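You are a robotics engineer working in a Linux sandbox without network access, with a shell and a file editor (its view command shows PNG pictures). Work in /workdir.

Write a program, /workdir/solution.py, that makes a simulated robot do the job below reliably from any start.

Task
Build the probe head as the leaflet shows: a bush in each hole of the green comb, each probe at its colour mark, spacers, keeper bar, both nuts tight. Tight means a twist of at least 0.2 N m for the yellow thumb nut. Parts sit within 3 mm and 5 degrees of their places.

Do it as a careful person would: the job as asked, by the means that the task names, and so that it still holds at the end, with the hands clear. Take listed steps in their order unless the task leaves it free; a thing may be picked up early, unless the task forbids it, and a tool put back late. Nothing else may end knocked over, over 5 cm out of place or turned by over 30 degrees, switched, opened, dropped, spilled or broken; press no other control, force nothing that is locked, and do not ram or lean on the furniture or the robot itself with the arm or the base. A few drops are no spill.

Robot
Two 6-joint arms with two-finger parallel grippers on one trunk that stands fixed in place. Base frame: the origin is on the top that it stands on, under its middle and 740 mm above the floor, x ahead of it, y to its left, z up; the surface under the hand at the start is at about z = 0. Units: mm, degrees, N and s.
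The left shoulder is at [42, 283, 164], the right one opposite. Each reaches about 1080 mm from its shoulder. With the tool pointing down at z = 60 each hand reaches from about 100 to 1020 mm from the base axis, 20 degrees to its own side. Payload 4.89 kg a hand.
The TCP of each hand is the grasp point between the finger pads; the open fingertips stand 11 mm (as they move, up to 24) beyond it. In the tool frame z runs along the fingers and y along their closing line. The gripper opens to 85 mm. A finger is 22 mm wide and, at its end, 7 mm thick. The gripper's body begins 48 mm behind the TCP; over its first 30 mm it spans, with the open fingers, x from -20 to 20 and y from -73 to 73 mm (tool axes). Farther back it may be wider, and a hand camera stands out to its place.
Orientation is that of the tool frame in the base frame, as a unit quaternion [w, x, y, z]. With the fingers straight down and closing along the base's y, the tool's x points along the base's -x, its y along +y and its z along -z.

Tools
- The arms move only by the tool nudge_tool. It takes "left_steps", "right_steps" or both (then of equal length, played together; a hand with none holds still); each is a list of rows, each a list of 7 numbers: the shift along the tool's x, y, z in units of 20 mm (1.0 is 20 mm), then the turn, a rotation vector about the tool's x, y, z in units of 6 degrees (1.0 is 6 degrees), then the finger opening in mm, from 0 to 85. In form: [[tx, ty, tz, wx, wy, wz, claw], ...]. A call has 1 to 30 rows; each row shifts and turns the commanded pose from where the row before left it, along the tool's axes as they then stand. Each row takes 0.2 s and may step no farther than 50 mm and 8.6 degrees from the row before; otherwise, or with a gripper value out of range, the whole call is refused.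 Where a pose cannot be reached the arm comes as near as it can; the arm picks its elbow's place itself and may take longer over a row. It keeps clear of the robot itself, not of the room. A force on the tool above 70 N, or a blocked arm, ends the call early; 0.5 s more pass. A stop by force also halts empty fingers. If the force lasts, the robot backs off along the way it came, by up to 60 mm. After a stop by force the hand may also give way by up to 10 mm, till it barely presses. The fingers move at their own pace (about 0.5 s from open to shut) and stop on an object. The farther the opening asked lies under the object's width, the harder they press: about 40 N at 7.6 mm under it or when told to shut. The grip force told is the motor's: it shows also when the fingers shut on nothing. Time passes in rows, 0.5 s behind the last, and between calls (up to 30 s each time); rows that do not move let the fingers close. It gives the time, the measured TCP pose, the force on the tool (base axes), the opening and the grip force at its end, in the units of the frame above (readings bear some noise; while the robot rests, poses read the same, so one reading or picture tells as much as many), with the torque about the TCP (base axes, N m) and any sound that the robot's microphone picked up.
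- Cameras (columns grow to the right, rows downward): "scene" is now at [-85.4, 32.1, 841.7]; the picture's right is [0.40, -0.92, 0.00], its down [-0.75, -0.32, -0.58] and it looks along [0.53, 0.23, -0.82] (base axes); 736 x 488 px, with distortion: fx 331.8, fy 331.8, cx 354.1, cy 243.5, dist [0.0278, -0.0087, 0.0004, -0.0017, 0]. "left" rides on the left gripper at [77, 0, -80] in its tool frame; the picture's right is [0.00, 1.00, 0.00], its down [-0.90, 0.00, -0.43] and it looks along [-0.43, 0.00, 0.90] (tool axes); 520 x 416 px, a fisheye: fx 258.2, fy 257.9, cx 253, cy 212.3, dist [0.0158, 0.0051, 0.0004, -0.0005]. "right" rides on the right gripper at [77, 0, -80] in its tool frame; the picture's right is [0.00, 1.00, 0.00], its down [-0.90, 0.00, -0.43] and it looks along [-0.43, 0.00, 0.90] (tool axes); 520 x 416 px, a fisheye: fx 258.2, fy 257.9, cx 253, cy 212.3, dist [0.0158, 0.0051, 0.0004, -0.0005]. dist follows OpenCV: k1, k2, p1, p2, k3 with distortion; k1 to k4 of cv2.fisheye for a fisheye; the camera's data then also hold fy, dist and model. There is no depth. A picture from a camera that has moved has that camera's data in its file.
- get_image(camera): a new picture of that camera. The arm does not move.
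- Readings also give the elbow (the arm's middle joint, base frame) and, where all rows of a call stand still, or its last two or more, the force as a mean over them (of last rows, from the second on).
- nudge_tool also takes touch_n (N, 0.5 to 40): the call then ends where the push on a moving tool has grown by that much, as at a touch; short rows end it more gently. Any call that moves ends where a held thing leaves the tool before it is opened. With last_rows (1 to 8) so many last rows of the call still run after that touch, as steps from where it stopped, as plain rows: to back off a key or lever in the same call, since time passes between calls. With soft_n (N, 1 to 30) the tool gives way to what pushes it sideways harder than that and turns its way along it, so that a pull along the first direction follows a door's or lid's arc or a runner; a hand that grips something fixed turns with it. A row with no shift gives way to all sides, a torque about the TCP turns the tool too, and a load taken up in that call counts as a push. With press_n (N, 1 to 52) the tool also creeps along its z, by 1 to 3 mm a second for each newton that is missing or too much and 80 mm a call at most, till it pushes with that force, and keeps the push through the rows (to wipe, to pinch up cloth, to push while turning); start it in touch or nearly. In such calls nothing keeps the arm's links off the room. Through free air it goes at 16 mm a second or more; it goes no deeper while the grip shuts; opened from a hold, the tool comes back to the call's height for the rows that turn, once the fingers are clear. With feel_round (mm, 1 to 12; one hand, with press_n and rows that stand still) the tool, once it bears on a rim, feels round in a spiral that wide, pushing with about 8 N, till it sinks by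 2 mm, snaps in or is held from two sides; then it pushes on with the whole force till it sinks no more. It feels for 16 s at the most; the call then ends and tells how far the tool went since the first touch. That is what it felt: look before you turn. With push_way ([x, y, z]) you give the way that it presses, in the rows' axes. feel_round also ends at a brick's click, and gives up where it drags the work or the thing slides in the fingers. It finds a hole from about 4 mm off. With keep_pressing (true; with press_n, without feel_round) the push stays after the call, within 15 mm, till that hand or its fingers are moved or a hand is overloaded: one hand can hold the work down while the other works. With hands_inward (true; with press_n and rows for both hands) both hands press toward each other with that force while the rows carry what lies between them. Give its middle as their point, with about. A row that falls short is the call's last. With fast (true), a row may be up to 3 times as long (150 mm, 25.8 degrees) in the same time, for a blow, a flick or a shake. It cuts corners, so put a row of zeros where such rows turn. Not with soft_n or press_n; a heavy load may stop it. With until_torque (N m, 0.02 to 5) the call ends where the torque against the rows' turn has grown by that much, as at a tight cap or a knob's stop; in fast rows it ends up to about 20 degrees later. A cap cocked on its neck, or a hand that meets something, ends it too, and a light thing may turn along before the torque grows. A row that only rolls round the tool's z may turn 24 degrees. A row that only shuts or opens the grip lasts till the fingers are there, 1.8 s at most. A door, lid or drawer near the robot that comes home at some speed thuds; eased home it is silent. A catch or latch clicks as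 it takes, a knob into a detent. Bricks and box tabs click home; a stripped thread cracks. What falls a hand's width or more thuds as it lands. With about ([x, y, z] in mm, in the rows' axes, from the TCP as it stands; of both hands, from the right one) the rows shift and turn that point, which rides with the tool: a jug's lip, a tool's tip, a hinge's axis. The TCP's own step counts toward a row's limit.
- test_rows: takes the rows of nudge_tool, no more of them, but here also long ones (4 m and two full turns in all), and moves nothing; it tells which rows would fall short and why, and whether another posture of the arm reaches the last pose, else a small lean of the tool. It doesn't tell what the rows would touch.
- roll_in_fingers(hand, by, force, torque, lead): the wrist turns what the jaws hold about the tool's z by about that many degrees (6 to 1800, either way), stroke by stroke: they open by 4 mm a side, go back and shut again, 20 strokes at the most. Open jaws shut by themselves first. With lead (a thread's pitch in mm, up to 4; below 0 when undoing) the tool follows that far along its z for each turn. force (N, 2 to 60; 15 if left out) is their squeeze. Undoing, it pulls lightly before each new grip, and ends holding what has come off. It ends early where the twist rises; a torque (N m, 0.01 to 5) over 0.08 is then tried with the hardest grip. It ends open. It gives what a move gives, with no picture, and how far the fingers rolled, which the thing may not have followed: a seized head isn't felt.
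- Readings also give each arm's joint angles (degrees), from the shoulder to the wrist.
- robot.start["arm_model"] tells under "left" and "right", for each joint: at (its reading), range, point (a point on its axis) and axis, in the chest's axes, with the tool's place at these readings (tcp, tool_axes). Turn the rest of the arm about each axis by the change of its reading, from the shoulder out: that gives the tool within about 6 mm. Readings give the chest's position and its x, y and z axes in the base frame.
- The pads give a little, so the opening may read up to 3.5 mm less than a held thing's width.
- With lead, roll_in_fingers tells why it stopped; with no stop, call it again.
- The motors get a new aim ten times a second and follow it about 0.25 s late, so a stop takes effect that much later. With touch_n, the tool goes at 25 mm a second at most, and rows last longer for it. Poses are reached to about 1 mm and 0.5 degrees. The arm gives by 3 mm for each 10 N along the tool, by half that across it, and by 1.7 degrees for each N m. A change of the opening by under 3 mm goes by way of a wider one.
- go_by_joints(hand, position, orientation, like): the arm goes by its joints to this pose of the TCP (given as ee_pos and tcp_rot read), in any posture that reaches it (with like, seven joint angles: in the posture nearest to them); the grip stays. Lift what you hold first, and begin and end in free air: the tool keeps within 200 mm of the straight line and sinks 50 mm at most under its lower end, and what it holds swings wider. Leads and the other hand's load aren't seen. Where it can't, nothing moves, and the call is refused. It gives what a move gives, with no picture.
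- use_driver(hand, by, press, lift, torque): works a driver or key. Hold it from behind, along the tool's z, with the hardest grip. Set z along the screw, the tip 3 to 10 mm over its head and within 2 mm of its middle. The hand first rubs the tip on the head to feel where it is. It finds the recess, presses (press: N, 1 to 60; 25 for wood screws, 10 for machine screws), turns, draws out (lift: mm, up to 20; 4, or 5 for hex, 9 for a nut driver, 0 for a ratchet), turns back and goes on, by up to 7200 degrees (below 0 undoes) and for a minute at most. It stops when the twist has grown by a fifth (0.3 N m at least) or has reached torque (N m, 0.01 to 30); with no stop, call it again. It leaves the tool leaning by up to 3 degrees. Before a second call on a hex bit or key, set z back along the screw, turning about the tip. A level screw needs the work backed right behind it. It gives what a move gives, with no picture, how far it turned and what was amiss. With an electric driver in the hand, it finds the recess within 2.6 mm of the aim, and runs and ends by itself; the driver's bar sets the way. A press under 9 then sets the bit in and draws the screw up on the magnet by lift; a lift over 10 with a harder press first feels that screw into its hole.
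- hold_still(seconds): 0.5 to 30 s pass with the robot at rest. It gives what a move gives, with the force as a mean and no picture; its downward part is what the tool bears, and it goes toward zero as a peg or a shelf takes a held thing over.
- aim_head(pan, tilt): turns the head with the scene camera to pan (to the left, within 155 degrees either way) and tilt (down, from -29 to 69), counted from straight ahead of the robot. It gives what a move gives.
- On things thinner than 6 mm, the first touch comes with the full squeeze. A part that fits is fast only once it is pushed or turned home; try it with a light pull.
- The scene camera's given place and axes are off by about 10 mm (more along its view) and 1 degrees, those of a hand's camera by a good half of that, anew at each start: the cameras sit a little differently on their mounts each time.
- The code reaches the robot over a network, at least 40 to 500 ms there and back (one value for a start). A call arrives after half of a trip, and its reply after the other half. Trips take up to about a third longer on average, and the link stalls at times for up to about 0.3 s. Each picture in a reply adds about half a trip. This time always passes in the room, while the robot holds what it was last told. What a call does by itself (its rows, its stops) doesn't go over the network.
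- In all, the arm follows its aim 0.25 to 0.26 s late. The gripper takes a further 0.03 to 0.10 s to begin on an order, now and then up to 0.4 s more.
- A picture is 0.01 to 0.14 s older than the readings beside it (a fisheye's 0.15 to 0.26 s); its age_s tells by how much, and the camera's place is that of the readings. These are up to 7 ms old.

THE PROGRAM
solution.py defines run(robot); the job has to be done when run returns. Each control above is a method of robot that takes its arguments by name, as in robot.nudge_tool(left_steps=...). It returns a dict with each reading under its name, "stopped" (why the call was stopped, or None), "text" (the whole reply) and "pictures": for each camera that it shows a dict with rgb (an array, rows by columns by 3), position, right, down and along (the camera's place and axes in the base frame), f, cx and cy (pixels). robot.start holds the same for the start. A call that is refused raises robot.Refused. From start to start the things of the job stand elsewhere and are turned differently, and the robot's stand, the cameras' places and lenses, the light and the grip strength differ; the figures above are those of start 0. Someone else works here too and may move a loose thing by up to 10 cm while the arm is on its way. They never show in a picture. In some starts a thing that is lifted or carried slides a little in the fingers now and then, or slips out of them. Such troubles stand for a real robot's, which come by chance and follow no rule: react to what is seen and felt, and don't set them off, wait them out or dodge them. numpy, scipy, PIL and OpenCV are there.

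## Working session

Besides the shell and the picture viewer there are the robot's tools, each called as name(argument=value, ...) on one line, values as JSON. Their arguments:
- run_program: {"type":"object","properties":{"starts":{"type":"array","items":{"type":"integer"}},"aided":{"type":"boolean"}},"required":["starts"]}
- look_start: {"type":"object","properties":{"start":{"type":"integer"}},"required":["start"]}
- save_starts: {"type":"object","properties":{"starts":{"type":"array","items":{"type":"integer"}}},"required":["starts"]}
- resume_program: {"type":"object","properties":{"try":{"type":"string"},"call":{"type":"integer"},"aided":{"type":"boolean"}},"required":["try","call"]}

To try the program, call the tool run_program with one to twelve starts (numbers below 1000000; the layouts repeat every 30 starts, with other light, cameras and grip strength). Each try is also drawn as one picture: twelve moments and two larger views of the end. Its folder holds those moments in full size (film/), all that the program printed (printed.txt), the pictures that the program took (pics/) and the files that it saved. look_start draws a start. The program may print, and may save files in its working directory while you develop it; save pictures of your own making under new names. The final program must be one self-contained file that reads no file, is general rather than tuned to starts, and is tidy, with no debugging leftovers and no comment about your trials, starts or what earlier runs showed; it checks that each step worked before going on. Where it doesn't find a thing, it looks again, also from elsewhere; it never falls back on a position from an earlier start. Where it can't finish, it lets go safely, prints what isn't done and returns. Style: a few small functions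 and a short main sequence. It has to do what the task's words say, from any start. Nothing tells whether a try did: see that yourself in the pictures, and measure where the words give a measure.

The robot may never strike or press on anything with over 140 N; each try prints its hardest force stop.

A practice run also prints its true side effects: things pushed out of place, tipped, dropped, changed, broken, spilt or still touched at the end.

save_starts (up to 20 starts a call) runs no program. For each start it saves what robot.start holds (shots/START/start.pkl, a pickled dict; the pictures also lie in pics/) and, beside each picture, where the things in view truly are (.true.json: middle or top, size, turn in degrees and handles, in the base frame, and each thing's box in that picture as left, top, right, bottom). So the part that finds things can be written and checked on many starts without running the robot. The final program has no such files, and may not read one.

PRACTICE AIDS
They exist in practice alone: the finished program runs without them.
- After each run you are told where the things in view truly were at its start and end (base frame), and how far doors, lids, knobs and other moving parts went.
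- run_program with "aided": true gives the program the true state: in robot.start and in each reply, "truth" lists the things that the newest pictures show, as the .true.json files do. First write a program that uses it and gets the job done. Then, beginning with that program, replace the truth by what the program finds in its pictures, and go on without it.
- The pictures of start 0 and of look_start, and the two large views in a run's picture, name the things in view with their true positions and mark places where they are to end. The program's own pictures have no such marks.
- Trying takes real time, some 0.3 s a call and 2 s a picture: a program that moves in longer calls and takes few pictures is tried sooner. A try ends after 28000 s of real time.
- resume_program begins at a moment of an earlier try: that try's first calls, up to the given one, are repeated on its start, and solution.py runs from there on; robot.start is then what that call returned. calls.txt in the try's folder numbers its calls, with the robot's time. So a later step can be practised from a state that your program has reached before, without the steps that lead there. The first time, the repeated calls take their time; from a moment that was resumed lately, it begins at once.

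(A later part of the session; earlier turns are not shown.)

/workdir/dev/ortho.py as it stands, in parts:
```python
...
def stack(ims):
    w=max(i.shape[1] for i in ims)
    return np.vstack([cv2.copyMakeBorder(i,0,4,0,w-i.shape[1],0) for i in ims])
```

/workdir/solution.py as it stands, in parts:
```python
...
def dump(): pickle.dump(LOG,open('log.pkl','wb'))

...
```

View /tmp/a.png

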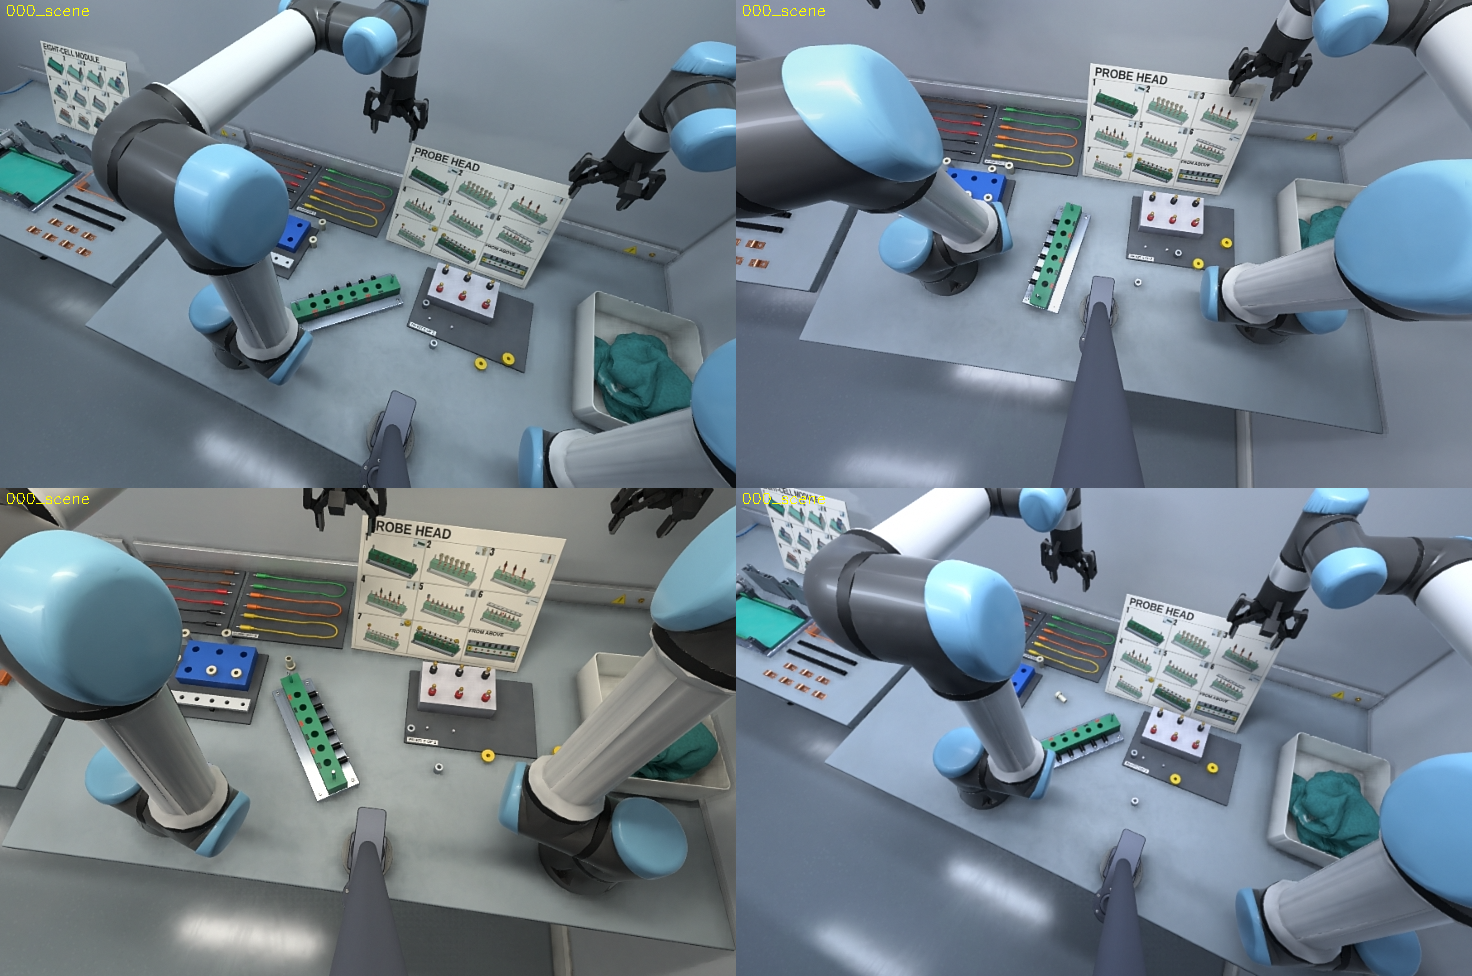

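```bash
cd /workdir; cat > /tmp/q.py <<'E'
import pickle,numpy as np,cv2,json
from scipy.spatial.transform import Rotation as Rot
np.set_printoptions(precision=0,suppress=True,linewidth=200)
for s in range(20):
    st=pickle.load(open(f'shots/{s}/start.pkl','rb'))
    p=st['pictures']['scene']; hsv=cv2.cvtColor(p['rgb'],cv2.COLOR_RGB2HSV)
    m=((hsv[...,0]>18)&(hsv[...,0]<36)&(hsv[...,1]>130)&(hsv[...,2]>90)).astype(np.uint8)
    n,l,stt,c=cv2.connectedComponentsWithStats(m); out=[]
    K=np.array([[p['f'],0,p['cx']],[0,p['fy'],p['cy']],[0,0,1]])
    for i in range(1,n):
        if stt[i,4]<35: continue
        u=cv2.undistortPoints(c[i][None,None],K,np.array(p['dist'],float))[0,0]
        r=u[0]*np.array(p['right'])+u[1]*np.array(p['down'])+p['along']; P=p['position']+r*(14-p['position'][2])/r[2]
        if P[0]<450 and P[1]<200: out.append((int(P[0]),int(P[1]),int(np.hypot(P[0]-60,P[1]+420))))
    print(s,np.array(st['left_ee_pos']),st['left_joint angles'][0],np.array(st['right_ee_pos']),st['right_joint angles'][0],st['left_tcp_rot'],out, st['pictures']['left']['f'],st['pictures']['left']['cx'])
print(json.dumps(st['arm_model']['left'])); print(st['left_joint angles'])
print(json.dumps(st['arm_model']['right'])); print(st['right_joint angles'])
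print(json.load(open('shots/19/pics/000_scene.true.json'))['things'][:3])
E
python3 /tmp/q.py
```

```text
0 [561. 220. 356.] 7.4 [ 555. -243.  322.] 4.9 [0.0, 0.0, 1.0, 0.0] [(285, -215, 304), (247, -156, 323)] 258.2 253.0
1 [554.  91. 351.] 20.6 [ 513. -282.  272.] 0.5 [0.0, 0.0, 1.0, 0.0] [(237, -256, 241), (226, -347, 181)] 258.2 253.0
2 [636. 423. 297.] -13.8 [ 528. -190.  267.] 11.3 [0.0, 0.0, 1.0, 0.0] [(139, -121, 309), (174, -209, 239)] 258.2 253.0
3 [444. 784. 338.] -58.1 [ 521. -207.  341.] 9.5 [0.0, 0.0, 1.0, 0.0] [(258, -287, 238), (188, -208, 247)] 258.2 253.0
4 [468.  82. 365.] 25.1 [ 654. -428.  305.] -13.9 [0.0, 0.0, 1.0, 0.0] [(323, -264, 305), (240, -232, 259)] 258.2 253.0
5 [409. 816. 275.] -63.3 [ 613. -208.  301.] 7.9 [0.0, 0.0, 1.0, 0.0] [(331, -119, 404), (310, -307, 274)] 258.2 253.0
6 [495. 484. 397.] -26.1 [ 513. -282.  272.] 0.5 [0.0, 0.0, 1.0, 0.0] [(239, -337, 197), (167, -258, 194)] 258.2 253.0
7 [432. 515. 346.] -34.7 [ 540. -488.  265.] -24.1 [0.0, 0.0, 1.0, 0.0] [(155, -234, 208)] 258.2 253.0
8 [526. 194. 302.] 10.8 [ 508. -238.  362.] 5.9 [0.0, 0.0, 1.0, 0.0] [(250, -188, 300), (239, -266, 236)] 258.2 253.0
9 [558. 208. 311.] 8.7 [ 527. -191.  342.] 11.1 [0.0, 0.0, 1.0, 0.0] [(276, -264, 266), (144, -199, 236)] 258.2 253.0
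10 [550. 113. 319.] 18.7 [ 658. -459.  283.] -16.7 [0.0, 0.0, 1.0, 0.0] [(273, -246, 274)] 258.2 253.0
11 [520. 212. 354.] 9.0 [ 522. -289.  350.] -0.4 [0.0, 0.0, 1.0, 0.0] [(261, -213, 287), (250, -256, 250)] 258.2 253.0
12 [554.  90. 319.] 20.7 [ 604. -496.  345.] -22.1 [0.0, 0.0, 1.0, 0.0] [(312, -338, 265), (170, -264, 190)] 258.2 253.0
13 [517. 218. 305.] 8.3 [ 591. -208.  351.] 8.2 [0.0, 0.0, 1.0, 0.0] [(342, -174, 374), (310, -244, 305)] 258.2 253.0
14 [500. 254. 345.] 4.2 [ 616. -286.  272.] 0.0 [0.0, 0.0, 1.0, 0.0] [(217, -25, 424), (269, -299, 242)] 258.2 253.0
15 [349. 855. 355.] -71.2 [467. -87. 360.] 24.5 [0.0, 0.0, 1.0, 0.0] [(168, -108, 329)] 258.2 253.0
16 [576. 388. 292.] -11.5 [553. -95. 296.] 20.2 [0.0, 0.0, 1.0, 0.0] [(342, -163, 381), (270, -75, 403)] 258.2 253.0
17 [507. 240. 335.] 5.7 [ 531. -181.  260.] 12.2 [0.0, 0.0, 1.0, 0.0] [(285, -178, 330), (262, -114, 366)] 258.2 253.0
18 [558.  59. 298.] 23.4 [ 533. -433.  305.] -18.0 [0.0, 0.0, 1.0, 0.0] [(209, -275, 207), (111, -147, 276)] 258.2 253.0
19 [561. 681. 357.] -41.3 [ 524. -199.  265.] 10.3 [0.0, 0.0, 1.0, 0.0] [(167, -300, 160)] 258.2 253.0
{"at": [-41.3, 7.67, 0.0, 80.32, 87.98, 89.99, -41.3], "range": [[-170.0, 170.0], [-95.0, 112.0], [0.0, 0.0], [2.0, 164.0], [-66.0, 273.0], [-170.0, 170.0], [-175.0, 175.0]], "point": [[60.0, 420.0, 0.0], [151.1, 316.3, 0.0], [151.1, 316.3, 0.0], [107.2, 452.2, 421.2], [401.5, 710.7, 435.0], [485.4, 615.3, 435.0], [560.5, 681.3, 335.0]], "axis": [[0.0, 0.0, -1.0], [-0.66, 0.7513, 0.0], [0.0, 0.0, 0.0], [-0.66, 0.7513, 0.0], [0.66, -0.7513, 0.0], [0.7513, 0.66, -0.0001], [0.0, 0.0002, 1.0]], "slides": [false, false, false, false, false, false, false], "tcp": [560.5, 681.3, 192.9], "tool_axes": [[-1.0, 0.0, 0.0], [0.0, 1.0, -0.0002], [0.0, -0.0002, -1.0]]}
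[-41.3, 7.7, 0.0, 80.3, 88.0, 90.0, -41.3]
{"at": [10.32, 1.78, 0.0, 100.27, 102.02, 89.95, 10.3], "range": [[-170.0, 170.0], [-95.0, 112.0], [0.0, 0.0], [2.0, 164.0], [-66.0, 273.0], [-170.0, 170.0], [-175.0, 175.0]], "point": [[60.0, -420.0, 0.0], [35.3, -284.2, 0.0], [35.3, -284.2, 0.0], [71.7, -410.8, 424.8], [448.9, -342.1, 343.0], [426.1, -217.1, 343.0], [524.4, -199.1, 243.0]], "axis": [[0.0, 0.0, 1.0], [-0.1791, 0.9838, 0.0], [0.0, 0.0, 0.0], [-0.1791, 0.9838, 0.0], [0.1791, -0.9838, 0.0], [-0.9838, -0.1791, 0.0005], [-0.0006, 0.0008, -1.0]], "slides": [false, false, false, false, false, false, false], "tcp": [524.3, -199.0, 100.9], "tool_axes": [[-1.0, -0.0004, 0.0006], [-0.0004, 1.0, 0.0008], [-0.0006, 0.0008, -1.0]]}
[10.3, 1.8, 0.0, 100.3, 102.0, 89.9, 10.3]
[{'name': 'green probe comb', 'centre': [198.0, 168.0, 49.0], 'size': [296.0, 100.0, 98.0], 'yaw': -145.0, 'tilt': 0, 'foot_top_z': [0.0, 98.0], 'box': [282, 200, 366, 330]}, {'name': 'insulating bush', 'centre': [367.0, 563.0, 27.0], 'size': [24.0, 24.0, 38.0], 'yaw': -176.0, 'tilt': 0, 'foot_top_z': [8.0, 46.0]}, {'name': 'red contact probe', 'centre': [368.0, -55.0, 50.0], 'size': [17.0, 17.0, 80.0], 'yaw': -90.0, 'tilt': 0, 'foot_top_z': [10.0, 90.0], 'box': [424, 201, 433, 212]}]
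```

```bash
cd /workdir; df -h . | tail -1; ls runs/006_start7 runs/006_start7/pics | head -30; head -20 runs/006_start7/calls.txt; cat runs/006_start7/pics/$(ls runs/006_start7/pics | grep json | tail -1) | head -c 900
cat > dev/p1_geom.py <<'E'
"""Builds the probe head of the leaflet: bushes, probes, spacers, keeper bar and thumb nuts."""
import itertools

import cv2
import numpy as np
from scipy.optimize import least_squares
from scipy.spatial.transform import Rotation

inv, norm = np.linalg.inv, np.linalg.norm


class GiveUp(Exception):
    """The job cannot be carried on."""


# ---------------------------------------------------------------- frames (4 x 4; mm, degrees)

def frame(pos=(0, 0, 0), turn=(0, 0, 0)):
    pose = np.eye(4)
    pose[:3, :3] = Rotation.from_rotvec(np.radians(turn)).as_matrix()
    pose[:3, 3] = pos
    return pose


def flat(x, y, yaw=0, z=0):
    return frame((x, y, z), (0, 0, yaw))


def raised(pose, by):
    return frame((0, 0, by)) @ pose


def apply(pose, points):
    return points @ np.swapaxes(pose[..., :3, :3], -1, -2) + pose[..., None, :3, 3]


def bearing(vector):
    return np.degrees(np.arctan2(vector[1], vector[0]))


def along(angle):
    return np.array([np.cos(np.radians(angle)), np.sin(np.radians(angle))])


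def wrap(angle):
    return (angle + 180) % 360 - 180


def unit(vectors):
    return vectors / (norm(vectors, axis=-1, keepdims=True) + 1e-9)


def tool_pose(pos, yaw, pitch=0):
    """Fingers down, camera behind them as seen along yaw; pitch swings the fingers forward."""
    return frame(pos, (0, 0, yaw)) @ frame(turn=(0, 180 - pitch, 0))


def attitude(tool):
    yaw = bearing(tool[:3, 1]) - 90
    return yaw, bearing((-tool[2, 2], tool[:2, 2] @ along(yaw)))

E
```

```text
/dev/vda        252G  1.6G   80G   2% /
runs/006_start7:
calls.txt
film
film.png
log.pkl
pics
printed.txt
solution.py

runs/006_start7/pics:
000_left.json
000_left.png
000_right.json
000_right.png
000_scene.json
000_scene.png
007_right.json
007_right.png
011_right.json
011_right.png
015_right.json
015_right.png
041_left.json
041_left.png
044_left.json
044_left.png
047_left.json
047_left.png
062_left.json
062_left.png
1 3.0 s nudge_tool
2 4.7 s nudge_tool
3 6.4 s nudge_tool
4 7.5 s nudge_tool
5 9.6 s nudge_tool
6 9.8 s get_image
7 11.8 s nudge_tool
8 13.3 s nudge_tool
9 13.5 s get_image
10 15.9 s nudge_tool
11 33.0 s nudge_tool
12 33.1 s get_image
13 35.0 s nudge_tool
14 36.1 s nudge_tool
15 38.0 s nudge_tool
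16 39.8 s nudge_tool
17 41.5 s nudge_tool
18 42.6 s nudge_tool
19 44.7 s nudge_tool
20 47.0 s nudge_tool
{"position": [282.2, -0.2, 249.6], "right": [-0.9992, 0.0412, -0.0006], "down": [0.0368, 0.8996, 0.4351], "along": [0.0185, 0.4348, -0.9004], "f": 258.2, "cx": 253.0, "cy": 212.3, "fy": 257.9, "dist": [0.0158, 0.0051, 0.0004, -0.0005], "model": "fisheye", "age_s": 0.178}
```

```bash
cd /workdir; cat > dev/p2_shapes.py <<'E'

# ---------------------------------------------------------------- shapes

def box(x, y, bottom, top, half_x, half_y):
    return x, y, bottom, top, half_x, half_y, 0


def rod(x, y, bottom, top, radius):
    return x, y, bottom, top, 0, 0, radius


def ring(x, y, z, radius):
    """Points on a level circle, each followed by its tangent."""
    a = np.linspace(0, 2 * np.pi, int(8 + 1.4 * radius), endpoint=False)
    return np.c_[x + radius * np.cos(a), y + radius * np.sin(a), z + 0 * a, -np.sin(a), np.cos(a), 0 * a]


def border(x, y, z, half_x, half_y):
    """Points on a level rectangle, each followed by its tangent."""
    def spread(half):
        return np.linspace(-1, 1, int(2 * np.sqrt(half)) - 1)[:, None] * (half - 2.5)
    return np.vstack([[x, y + s * half_y, z, 1, 0, 0] + spread(half_x) * np.eye(6)[0] for s in (-1, 1)] +
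                     [[x + s * half_x, y, z, 0, 1, 0] + spread(half_y) * np.eye(6)[1] for s in (-1, 1)])


class Shape:
    """Boxes and upright rods, with holes and marks drawn on them; serves both sight and clearance."""

    def __init__(self, solids, drawn=()):
        self.solids, self.drawn = np.array(solids, float), list(drawn)
        lines, flanks = list(drawn), [np.zeros((0, 4))]
        for x, y, bottom, top, half_x, half_y, radius in solids:
            if radius:
                lines += [ring(x, y, bottom, radius), ring(x, y, top, radius)]
                heights = np.linspace(bottom + 2, top - 2, int((top - bottom) / 3.5))
                flanks += [[[x, y, z, side * radius] for z in heights for side in (-1, 1)]]
            else:
                lines.append(border(x, y, top, half_x, half_y))
        self.lines, self.flanks = np.vstack(lines), np.vstack(flanks)

    def plus(self, solids=(), drawn=()):
        return Shape([*self.solids, *solids], [*self.drawn, *drawn])

    def edges(self, eye):
        """The edge points that an eye sees, and their tangents (all in the shape's own frame)."""
        centre, radius = self.flanks[:, :2], self.flanks[:, 3:]
        toward = eye[:2] - centre
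        lean = radius / np.maximum(norm(toward, axis=1, keepdims=True), np.abs(radius))
        rim = centre + radius * (lean * unit(toward) + np.sqrt(1 - lean ** 2) * unit(toward)[:, ::-1] * (-1, 1))
        flanks = np.c_[rim, self.flanks[:, 2], np.tile((0, 0, 1), (len(rim), 1))]
        edges = np.vstack([self.lines, flanks])
        edges = edges[~self.hides(edges[:, :3], eye)]
        return edges[:, :3], edges[:, 3:]

    def hides(self, points, eye, swell=-0.25):
        """Whether the shape stands between each point and the eye."""
        x, y, bottom, top, half_x, half_y, radius = self.solids.T
        half = np.c_[half_x + radius, half_y + radius, (top - bottom) / 2] + swell
        start, way = points[:, None] - np.c_[x, y, (top + bottom) / 2], (eye - points)[:, None] + 1e-9
        ends = np.stack([(-half - start) / way, (half - start) / way])
        enter, leave = ends.min(0).max(-1).clip(0), ends.max(0).min(-1).clip(None, 1)
        nearest = np.clip(-(start * way)[..., :2].sum(-1) / (way[..., :2] ** 2).sum(-1), enter, leave)
        inside = norm((start + nearest[..., None] * way)[..., :2], axis=-1) < radius + swell
        return ((enter < leave) & (inside | (radius == 0))).any(1)

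    def gap(self, points):
        """Distance of each point from the shape; below zero inside it."""
        x, y, bottom, top, half_x, half_y, radius = self.solids.T
        dx, dy = np.abs(points[:, :1] - x) - half_x, np.abs(points[:, 1:2] - y) - half_y
        sideways = np.hypot(dx.clip(0), dy.clip(0)) + np.maximum(dx, dy).clip(None, 0) - radius
        return np.maximum(sideways, np.maximum(bottom - points[:, 2:], points[:, 2:] - top)).min(1)

    def skin(self, step):
        """Points spread over the surface."""
        points = []
        for x, y, bottom, top, half_x, half_y, radius in self.solids:
            half = np.array([half_x + radius, half_y + radius, (top - bottom) / 2])
            grid = np.stack(np.meshgrid(*[np.linspace(-1, 1, int(2 * h / step) + 2) for h in half]), -1).reshape(-1, 3)
            grid = grid[np.abs(grid).max(1) == 1]
            if radius:
                grid[:, :2] = unit(grid[:, :2]) * np.abs(grid[:, :2]).max(1, keepdims=True)
            points.append(grid * half + (x, y, (top + bottom) / 2))
        return np.vstack(points)


class Thing:
    """A shape at a pose; the loose parts also have a kind."""

    def __init__(self, shape, pose, kind=None, score=0):
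        self.shape, self.pose, self.kind, self.score = shape, pose, kind, score

    def gap(self, points):
        return self.shape.gap(apply(inv(self.pose), points))

    @property
    def middle(self):
        solids = self.shape.solids
        return (self.pose @ (0, 0, (solids[:, 2].min() + solids[:, 3].max()) / 2, 1))[:3]


def fingertip(opening):
    """How far the fingertips stand beyond the TCP."""
    return np.interp(opening, (35, 50, 60, 85), (24, 21, 19, 11))


def hand_shape(opening):
    """The gripper with its camera, in the tool frame."""
    tip, half = fingertip(opening), opening / 2
    fingers = [part for side in (-1, 1) for part in (
        box(0, side * (half + 4), tip - 14, tip, 11, 4),
        box(0, side * (half + 7), tip - 38, tip - 14, 11, 7),
        box(0, side * (half + 16), tip - 56, tip - 38, 15, 16))]
    return Shape(fingers + [box(0, 0, -90, -48, 20, max(half + 32, 66)), rod(0, 0, -200, -70, 40),
                            box(69, 0, -110, -66, 31, 22), box(-48, 0, -130, -90, 10, 20)])


HOLES, STUDS = (-90, -54, -18, 18, 54, 90), (-128, 128)
COMB_TOP, STUD_TOP, MARK_Y = 56, 98, -17.7
COMB = Shape([box(0, 0, 16, COMB_TOP, 145.8, 22), box(0, 0, 0, 16, 148, 50)] +
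             [rod(x, 0, COMB_TOP, STUD_TOP, 4) for x in STUDS],
             [ring(x, 0, COMB_TOP, 8.3) for x in HOLES] + [border(x, MARK_Y, COMB_TOP, 7, 3.5) for x in HOLES])
PLUNGERS = Shape([box(0, 36, 16, 39, 97, 14)])
BAR = Shape([box(0, 0, 0, 8, 142, 15)], [ring(x, 0, 8, 5.5) for x in HOLES] + [ring(x, 0, 8, 4.5) for x in STUDS])
BUSH = Shape([rod(0, 0, 0, 28, 8), rod(0, 0, 28, 38, 12)], [ring(0, 0, z, 5) for z in (0, 38)])
PROBE = Shape([rod(0, 0, 0, 44, 4), rod(0, 0, 44, 58, 8.5), rod(0, 0, 58, 80, 4)])
SPACER = Shape([rod(0, 0, 0, 24, 9)], [ring(0, 0, z, 4.5) for z in (0, 24)])
NUT = Shape([rod(0, 0, 0, 16, 13.8)], [ring(0, 0, z, 4.2) for z in (0, 16)])

E
cat > dev/p4_arm.py <<'E'

# ---------------------------------------------------------------- arms

class Arm:
    """Moves one hand from its measured pose along arcs round its own base."""

    def __init__(self, robot, name):
        self.robot, self.name, self.side = robot, name, 1 if name == "left" else -1
        self.base = np.array(robot.start["arm_model"][name]["point"][0][:2], float)
        self.mount = np.eye(4)
        self.opening, self.parked = 85, False
        self.read(robot.start)

    def read(self, reply):
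        w, x, y, z = reply[self.name + "_tcp_rot"]
        self.pose = frame(reply[self.name + "_ee_pos"], Rotation.from_quat((x, y, z, w)).as_rotvec(degrees=True))
        self.width = reply[self.name + "_grip_width"]
        return reply

    def reach(self, point):
        return norm(point[..., :2] - self.base, axis=-1)

    def heading(self, point):
        """Direction of the arm's plane when its wrist is over this point."""
        return bearing(point[:2] - self.base) + self.side * np.degrees(np.arcsin(min(1, 134 / self.reach(point))))

    def wrist(self, tool):
        """The middles of the wrist's three housings, and the angle of the last joint."""
        centre = tool[:3, 3] - 242 * tool[:3, 2]
        across = np.append(along(self.heading(centre) + 90), 0)
        out = unit(np.cross(tool[:3, 2], across))
        knuckle = centre - 100 * out
        return np.array([centre, knuckle, knuckle + self.side * 127 * across]), bearing(-out @ tool[:3, :2])

    def path(self, targets, pace=45):
        """Poses, one for each row, that lead through the targets without winding the wrist past its stop."""
        def polar(tool):
            yaw, pitch = attitude(tool)
            heading = self.heading(self.wrist(tool)[0][0])
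            return np.array([self.reach(tool[:3, 3]), bearing(tool[:2, 3] - self.base), tool[2, 3],
                             heading + wrap(yaw - heading), pitch])

        poses = [self.pose]
        for a, b in itertools.pairwise(map(polar, [self.pose, *targets])):
            length = norm(((b - a)[0], np.radians((b - a)[1]) * max(a[0], b[0]), (b - a)[2]))
            count = int(max(length / pace, norm((b - a)[3:]) / 8)) + 1
            for radius, angle, z, yaw, pitch in np.linspace(a, b, count + 1)[1:]:
                poses.append(tool_pose((*(self.base + radius * along(angle)), z), yaw, pitch))
        return poses

    def rows(self, poses):
        steps = [inv(a) @ b for a, b in itertools.pairwise(poses)]
        return [np.r_[s[:3, 3] / 20, Rotation.from_matrix(s[:3, :3]).as_rotvec(degrees=True) / 6,
                      self.opening].tolist() for s in steps]

    def can_reach(self, *targets):
        poses = self.path(targets)
        poses = [poses[i] for i in np.unique(np.linspace(0, len(poses) - 1, 31).round().astype(int))]
        return "fall short" not in self.robot.test_rows(**{self.name + "_steps": self.rows(poses)})["text"]

    def play(self, rows, **options):
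        """Runs the rows; tells whether they all ran in full."""
        for first in range(0, len(rows), 30):
            reply = self.read(self.robot.nudge_tool(**{self.name + "_steps": rows[first:first + 30]}, **options))
            if reply["stopped"] or "out of reach" in reply["text"]:
                return False
        return True

    def rest(self, count):
        return [[0, 0, 0, 0, 0, 0, self.opening]] * count

    def move(self, *targets, opening=None, pace=45, settle=1, **options):
        self.opening, self.parked = self.opening if opening is None else float(opening), False
        return self.play(self.rows(self.path(targets, pace)) + self.rest(settle), **options)

    def grip(self, opening):
        self.opening = float(opening)
        self.play(self.rest(1))

    def route(self, target, height):
        """Up to the height, across, and down to the target."""
        stops = [raised(pose, height - pose[2, 3]) for pose in (self.pose, target) if pose[2, 3] < height - 5]
        return stops + [target]

    def look(self, held=None):
        view = View(self.robot.get_image(camera=self.name)["pictures"][self.name], self, held)
        self.pose = view.tool
        return view

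E
cat > /tmp/t.py <<'E'
exec(open('/workdir/dev/p1_geom.py').read()+open('/workdir/dev/p2_shapes.py').read()+open('/workdir/dev/p4_arm.py').read())
import pickle,time
np.set_printoptions(precision=1,suppress=True,linewidth=200)
class R: start=pickle.load(open('/workdir/shots/19/start.pkl','rb'))
for n in('left','right'):
    a=Arm(R,n); print(a.wrist(a.pose),attitude(a.pose))
print(attitude(tool_pose((1,2,3),40,-30)))
print(len(hand_shape(40).skin(9)),len(COMB.lines),len(BUSH.edges(np.array([80,0,200.]))[0]))
t=time.time()
for i in range(100): COMB.edges(np.array([80,0,200.]))
print(time.time()-t)
E
python3 /tmp/t.py
python3 - <<'E'
import pickle,numpy as np
from scipy.spatial.transform import Rotation as Rot
np.set_printoptions(precision=2,suppress=True,linewidth=200)
for f in ['003_start7','004_start37','006_start67']:
  log=pickle.load(open(f'/workdir/runs/{f}/log.pkl','rb'))
  for h in('left','right'):
    o=[];r=[]
    for l in log:
        if l['hand']!=h: continue
        p=l['pic']; R=np.array([p['right'],p['down'],p['along']]).T
        o.append(l['R'].T@(p['position']-l['p'])); r.append((l['R'].T@R)[:,2])
    if o: print(f,h,len(o),np.mean(o,0),np.std(o,0),np.mean(r,0)*100,np.std(r,0)*100)
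E
```

```text
(array([[560.6, 681.2, 598.8],
       [485.5, 615.2, 598.8],
       [401.7, 710.7, 598.8]]), np.float64(-41.28259246242124)) (np.float64(0.0), np.float64(7.016709298534876e-15))
(array([[ 524.5, -199. ,  506.8],
       [ 426.1, -217. ,  506.8],
       [ 448.9, -341.9,  506.8]]), np.float64(-10.344417320916667)) (np.float64(0.0), np.float64(7.016709298534876e-15))
(np.float64(40.0), np.float64(-30.00000000000001))
1660 372 71
0.0670785903930664
003_start7 left 9 [ 77.38   0.44 -79.64] [0.39 0.54 0.14] [-43.15  -0.09  90.21] [0.06 0.19 0.03]
003_start7 right 21 [ 77.01   0.04 -80.18] [0.29 0.29 0.18] [-43.05  -0.12  90.26] [0.13 0.11 0.06]
004_start37 left 9 [ 76.97   0.64 -79.6 ] [0.26 0.24 0.07] [-43.03   0.08  90.27] [0.06 0.05 0.03]
004_start37 right 9 [ 76.71  -0.12 -80.29] [0.1  0.26 0.13] [-43.09   0.07  90.24] [0.06 0.07 0.03]
006_start67 left 8 [ 77.35  -0.07 -79.51] [0.57 0.54 0.2 ] [-43.09   0.09  90.25] [0.05 0.08 0.02]
006_start67 right 3 [ 76.99   0.39 -80.22] [0.11 0.07 0.16] [-43.09   0.1   90.24] [0.06 0.01 0.03]
```

```bash
cd /workdir; cat > dev/tail.py <<'E'


# ================================================================ development wrapper
import pickle as _pickle, time as _time, traceback as _tb
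np.set_printoptions(precision=1, suppress=True, linewidth=200)
_LOG = []
class _Spy:
    def __init__(s, robot):
        s._r = robot; s.start = robot.start; s.Refused = robot.Refused; s.n = 0; s.t = 0
        _LOG.append(('start', {}, s.strip(robot.start)))
    def strip(s, rep):
        out = dict(rep)
        if out.get('pictures'):
            out['pictures'] = {k: {**v, 'rgb': cv2.imencode('.png', v['rgb'])[1]} for k, v in out['pictures'].items()}
        return out
    def __getattr__(s, name):
        def call(**kw):
            rep = getattr(s._r, name)(**kw); s.n += 1; s.t = rep.get('time', s.t)
            _LOG.append((name, dict(kw, tag=TAG[0]), s.strip(rep)))
            known = ('time', 'left_', 'right_', 'chest', 'head pan', 'left joints', 'right joints')
            more = ' | '.join(l for l in rep['text'].split('\n') if not l.startswith(known))
            if name not in ('get_image', 'test_rows') and more:
                more = more.replace("the force on the tool changed by as much as was asked; the commanded pose now lies on the row's line, as far along as the tool got", 'TOUCH')
                print('   #%d %.0fs' % (s.n, s.t), name, more[:260])
            return rep
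        return call
TAG = ['']; SPY = [None]
def dbg(*a): print('#%d %.0fs' % (SPY[0].n, SPY[0].t), *a)
_run = run
def run(robot):
    SPY[0] = _Spy(robot); t = _time.process_time()
    try: _run(SPY[0])
    except Exception: print(_tb.format_exc())
    finally:
        _pickle.dump(_LOG, open('log.pkl', 'wb'))
        dbg('cpu %.0f' % (_time.process_time() - t)); print(' ' * 1500)
E
cat > dev/data1.py <<'E'
CAMERA = frame((77, 0, -80), (0, -25.5, 0)) @ frame(turn=(0, 0, 90))
class View:
    def __init__(self, picture, arm, held):
        axes = Rotation.from_matrix(np.transpose([picture[k] for k in ("right", "down", "along")]))
        self.told = frame(picture["position"], axes.as_rotvec(degrees=True)); self.tool = self.told @ inv(CAMERA); self.pic=picture
STATION = Shape([box(0,0,0,54,55,85), box(130,65,0,240,50,170), box(-45,-400,0,135,125,195), box(400,0,0,900,80,1500)])
BLUE = Shape([box(0,0,0,38,55,85)])
def clearance(arm,tool,opening,things):
    pts=apply(raised(tool,3),hand_shape(opening).skin(12)); h,_=arm.wrist(tool)
    return min(min(t.gap(pts).min(),t.gap(h).min()-60) for t in things)
def options(arm,pos,things,opening,pitches=(0,-20,-35,-45),yaws=range(0,360,15)):
    out=[]
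    for pitch in pitches:
        for yaw in yaws:
            T=tool_pose(pos,yaw,pitch); h,j7=arm.wrist(T)
            if abs(j7)>165 or not 240<arm.reach(h[0])<915: continue
            out.append((abs(pitch)+0.05*abs(j7),yaw,pitch,T))
    out.sort(key=lambda o:o[0])
    return [o for o in out if clearance(arm,o[3],opening,things)>3.5]
def go(arm,T,h=190,**k):
    ok=arm.move(*arm.route(T,h),settle=2,**k)
    if not ok: dbg('SHORT',arm.name,T[:3,3],attitude(T))
def snap(arm,tag): TAG[0]=tag; v=arm.look(); TAG[0]=''; return v
def over(arm,x,y,z=330):
    yaw=arm.heading(np.array([x,y])); return tool_pose((*(np.array([x,y])+36*along(yaw)),z-105),yaw,-25)
def calib(arm,comb):
    h=arm.heading(comb[:3,3])
    for dy,p,z in ((-70,0,165),(0,-25,150),(70,0,165),(0,10,190)):
        go(arm,tool_pose((*(comb[:2,3]+(-20 if p<0 else 0)*along(h)),z),h+dy,p),150); snap(arm,'calib')
def run(robot):
    L,R=Arm(robot,'left'),Arm(robot,'right')
    truth={}
    def note(rep):
        for t in rep.get('truth') or []: truth[(t['name'],tuple(np.round(np.array(t['centre'][:2])/15)))]=t
    note(robot.start)
    c=[t for t in truth.values() if 'comb' in t['name']][0]; comb=flat(*c['centre'][:2],c['yaw'])
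    go(R,tool_pose((330,20,280),100),300); snap(R,'first')
    calib(R,comb)
    for x,y in ((380,260),(300,80),(330,-110),(260,-270),(180,-90)): go(R,over(R,x,y)); v=snap(R,'survey'); note(_LOG[-1][2])
    red=np.array([t['centre'] for t in truth.values() if 'probe' in t['name'] and 'comb' not in t['name']]); st=red.mean(0)
    things=[Thing(STATION,flat(st[0],st[1])),Thing(COMB,comb)]
    def visit(arm,pos,tag):
        op=options(arm,pos,things,40); done=[]
        tests=0
        for cost,yaw,pitch,T in op:
            if done and abs(wrap(yaw-done[0]))<55: continue
            tests+=1
            if tests>14: break
            if arm.can_reach(*arm.route(raised(T,60),190),T):
                go(arm,raised(T,60),130 if done else 190,opening=60); snap(arm,tag); done.append(yaw); dbg(tag,np.array(pos),'r %.0f'%arm.reach(np.array(pos)),yaw,pitch,'tests',tests)
                if len(done)==2: break
            else: dbg('   no',yaw,pitch,_LOG[-1][2]['text'][:150])
        if not done: dbg('NO POSE',tag,pos,len(op))
    nuts=[]
    for name,kw,rep in _LOG:
        if kw.get('tag')=='survey':
            p=rep['pictures']['right']; hsv=cv2.cvtColor(cv2.imdecode(p['rgb'],1),cv2.COLOR_RGB2HSV)
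            m=((hsv[...,0]>18)&(hsv[...,0]<36)&(hsv[...,1]>130)&(hsv[...,2]>70)).astype(np.uint8)
            n,l,s,cc=cv2.connectedComponentsWithStats(m)
            for i in range(1,n):
                if s[i,4]<200: continue
                d=(cc[i]-(p['cx'],p['cy']))/p['f']; t=norm(d); r=np.array([p['right'],p['down'],p['along']]).T@np.r_[d/t*np.sin(t),np.cos(t)]
                P=p['position']+r*(14-p['position'][2])/r[2]
                if P[0]<st[0]+50 and P[1]<100 and all(norm(P-q)>25 for q in nuts): nuts.append(P)
    dbg('nuts',nuts)
    for P in nuts[:2]: visit(R,(P[0],P[1],30),'nut')
    for t in list(truth.values()):
        if 'spacer' in t['name']: visit(R,np.array(t['centre'])+(0,0,24),'spacer')
    for t in sorted([t for t in truth.values() if 'contact' in t['name']],key=lambda t:t['centre'])[2:4]: visit(R,np.array(t['centre'])+(0,0,30),'probe')
    def good(T):
        s=apply(T,np.array([[x,0,0] for x in np.linspace(-128,128,9)]))
        return L.reach(s).min()>250 and L.reach(s[1:-1]).min()>275 and s[:,0].min()>90 and R.reach(s).max()<870 and R.reach(s).min()>280
    if not good(comb):
        loose=[np.array(t['centre']) for t in truth.values() if 'bush' in t['name'] or 'spacer' in t['name']]+nuts
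        mat=Thing(STATION.plus([box(-41,-41,0,8,99,149)]),things[0].pose); sk=COMB.skin(20); best=None
        for cost,dx,dy,da in sorted((np.hypot(dx,dy)+1.5*abs(da),dx,dy,da) for dx in range(-150,151,10) for dy in range(-150,151,10) for da in range(-60,61,10)):
            T=flat(comb[0,3]+dx,comb[1,3]+dy,c['yaw']+da)
            if good(T) and mat.gap(apply(T,sk)).min()>15 and all(Thing(COMB,flat(comb[0,3]+dx*f,comb[1,3]+dy*f,c['yaw']+da*f)).gap(np.array(loose)).min()>(50 if f==1 else 22) for f in (.25,.5,.75,1)): best=T; break
        dbg('move',dx,dy,da,best is not None)
        if best is None: return
        for yaw in sorted((c['yaw'],c['yaw']+180),key=lambda a:abs(wrap(a-R.heading(comb[:3,3])))):
            A=tool_pose((*comb[:2,3],64),yaw); B=best@inv(comb)@A
            R.opening=66
            if R.can_reach(*R.route(A,190),raised(A,12),raised(B,12),B): break
            dbg('   no',yaw,_LOG[-1][2]['text'][:200])
        else: return
        go(R,raised(A,30),opening=66); R.move(A,touch_n=5); R.grip(0); dbg('width',R.width)
        R.move(raised(A,12),pace=4); R.move(raised(B,12),pace=12); R.move(raised(B,-4),pace=3,touch_n=15); R.grip(66); R.move(raised(B,110),settle=2); snap(R,'moved')
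        comb=best; things[1].pose=best
    go(R,tool_pose((420,-400,300),0),250)
    calib(L,comb)
    for x,y in ((350,280),(310,450),(400,450),(350,620)): go(L,over(L,x,y)); snap(L,'survey'); note(_LOG[-1][2])
    bar=[t for t in truth.values() if 'bar' in t['name']][0]
    things.append(Thing(BLUE,flat(*bar['centre'][:2],bar['yaw']+90)@flat(100,-40)))
    bs=sorted([t for t in truth.values() if 'bush' in t['name']],key=lambda t:-t['tilt'])
    for t in bs[:3]+bs[-1:]: visit(L,np.array(t['centre'])+(0,0,35),'bush')
    for arm in (L,R):
        if arm is R: go(L,tool_pose((480,300,420),0),250)
        op=options(arm,(*bar['centre'][:2],42),things,46,yaws=(bar['yaw'],bar['yaw']+180),pitches=(0,-15,-30,-45,15))
        for cost,yaw,pitch,T in op:
            ok=arm.can_reach(*arm.route(raised(T,60),190),T); dbg('bar',arm.name,yaw,pitch,_LOG[-1][2]['text'][:200])
            if ok: go(arm,raised(T,60),opening=60); snap(arm,'bar'); break
        else: continue
        break
    if arm is L:
        go(L,tool_pose((230,780,330),80),250); go(R,tool_pose((*comb[:2,3],165),R.heading(comb[:3,3]))); snap(R,'end')
E
cd dev; cat p1_geom.py p2_shapes.py p4_arm.py data1.py tail.py > ../solution.py; cd ..; python3 -c "
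exec(open('solution.py').read()); print(CAMERA)"
```

```text
[[  0.   -0.9  -0.4  77. ]
 [  1.    0.    0.    0. ]
 [  0.   -0.4   0.9 -80. ]
 [  0.    0.    0.    1. ]]
```

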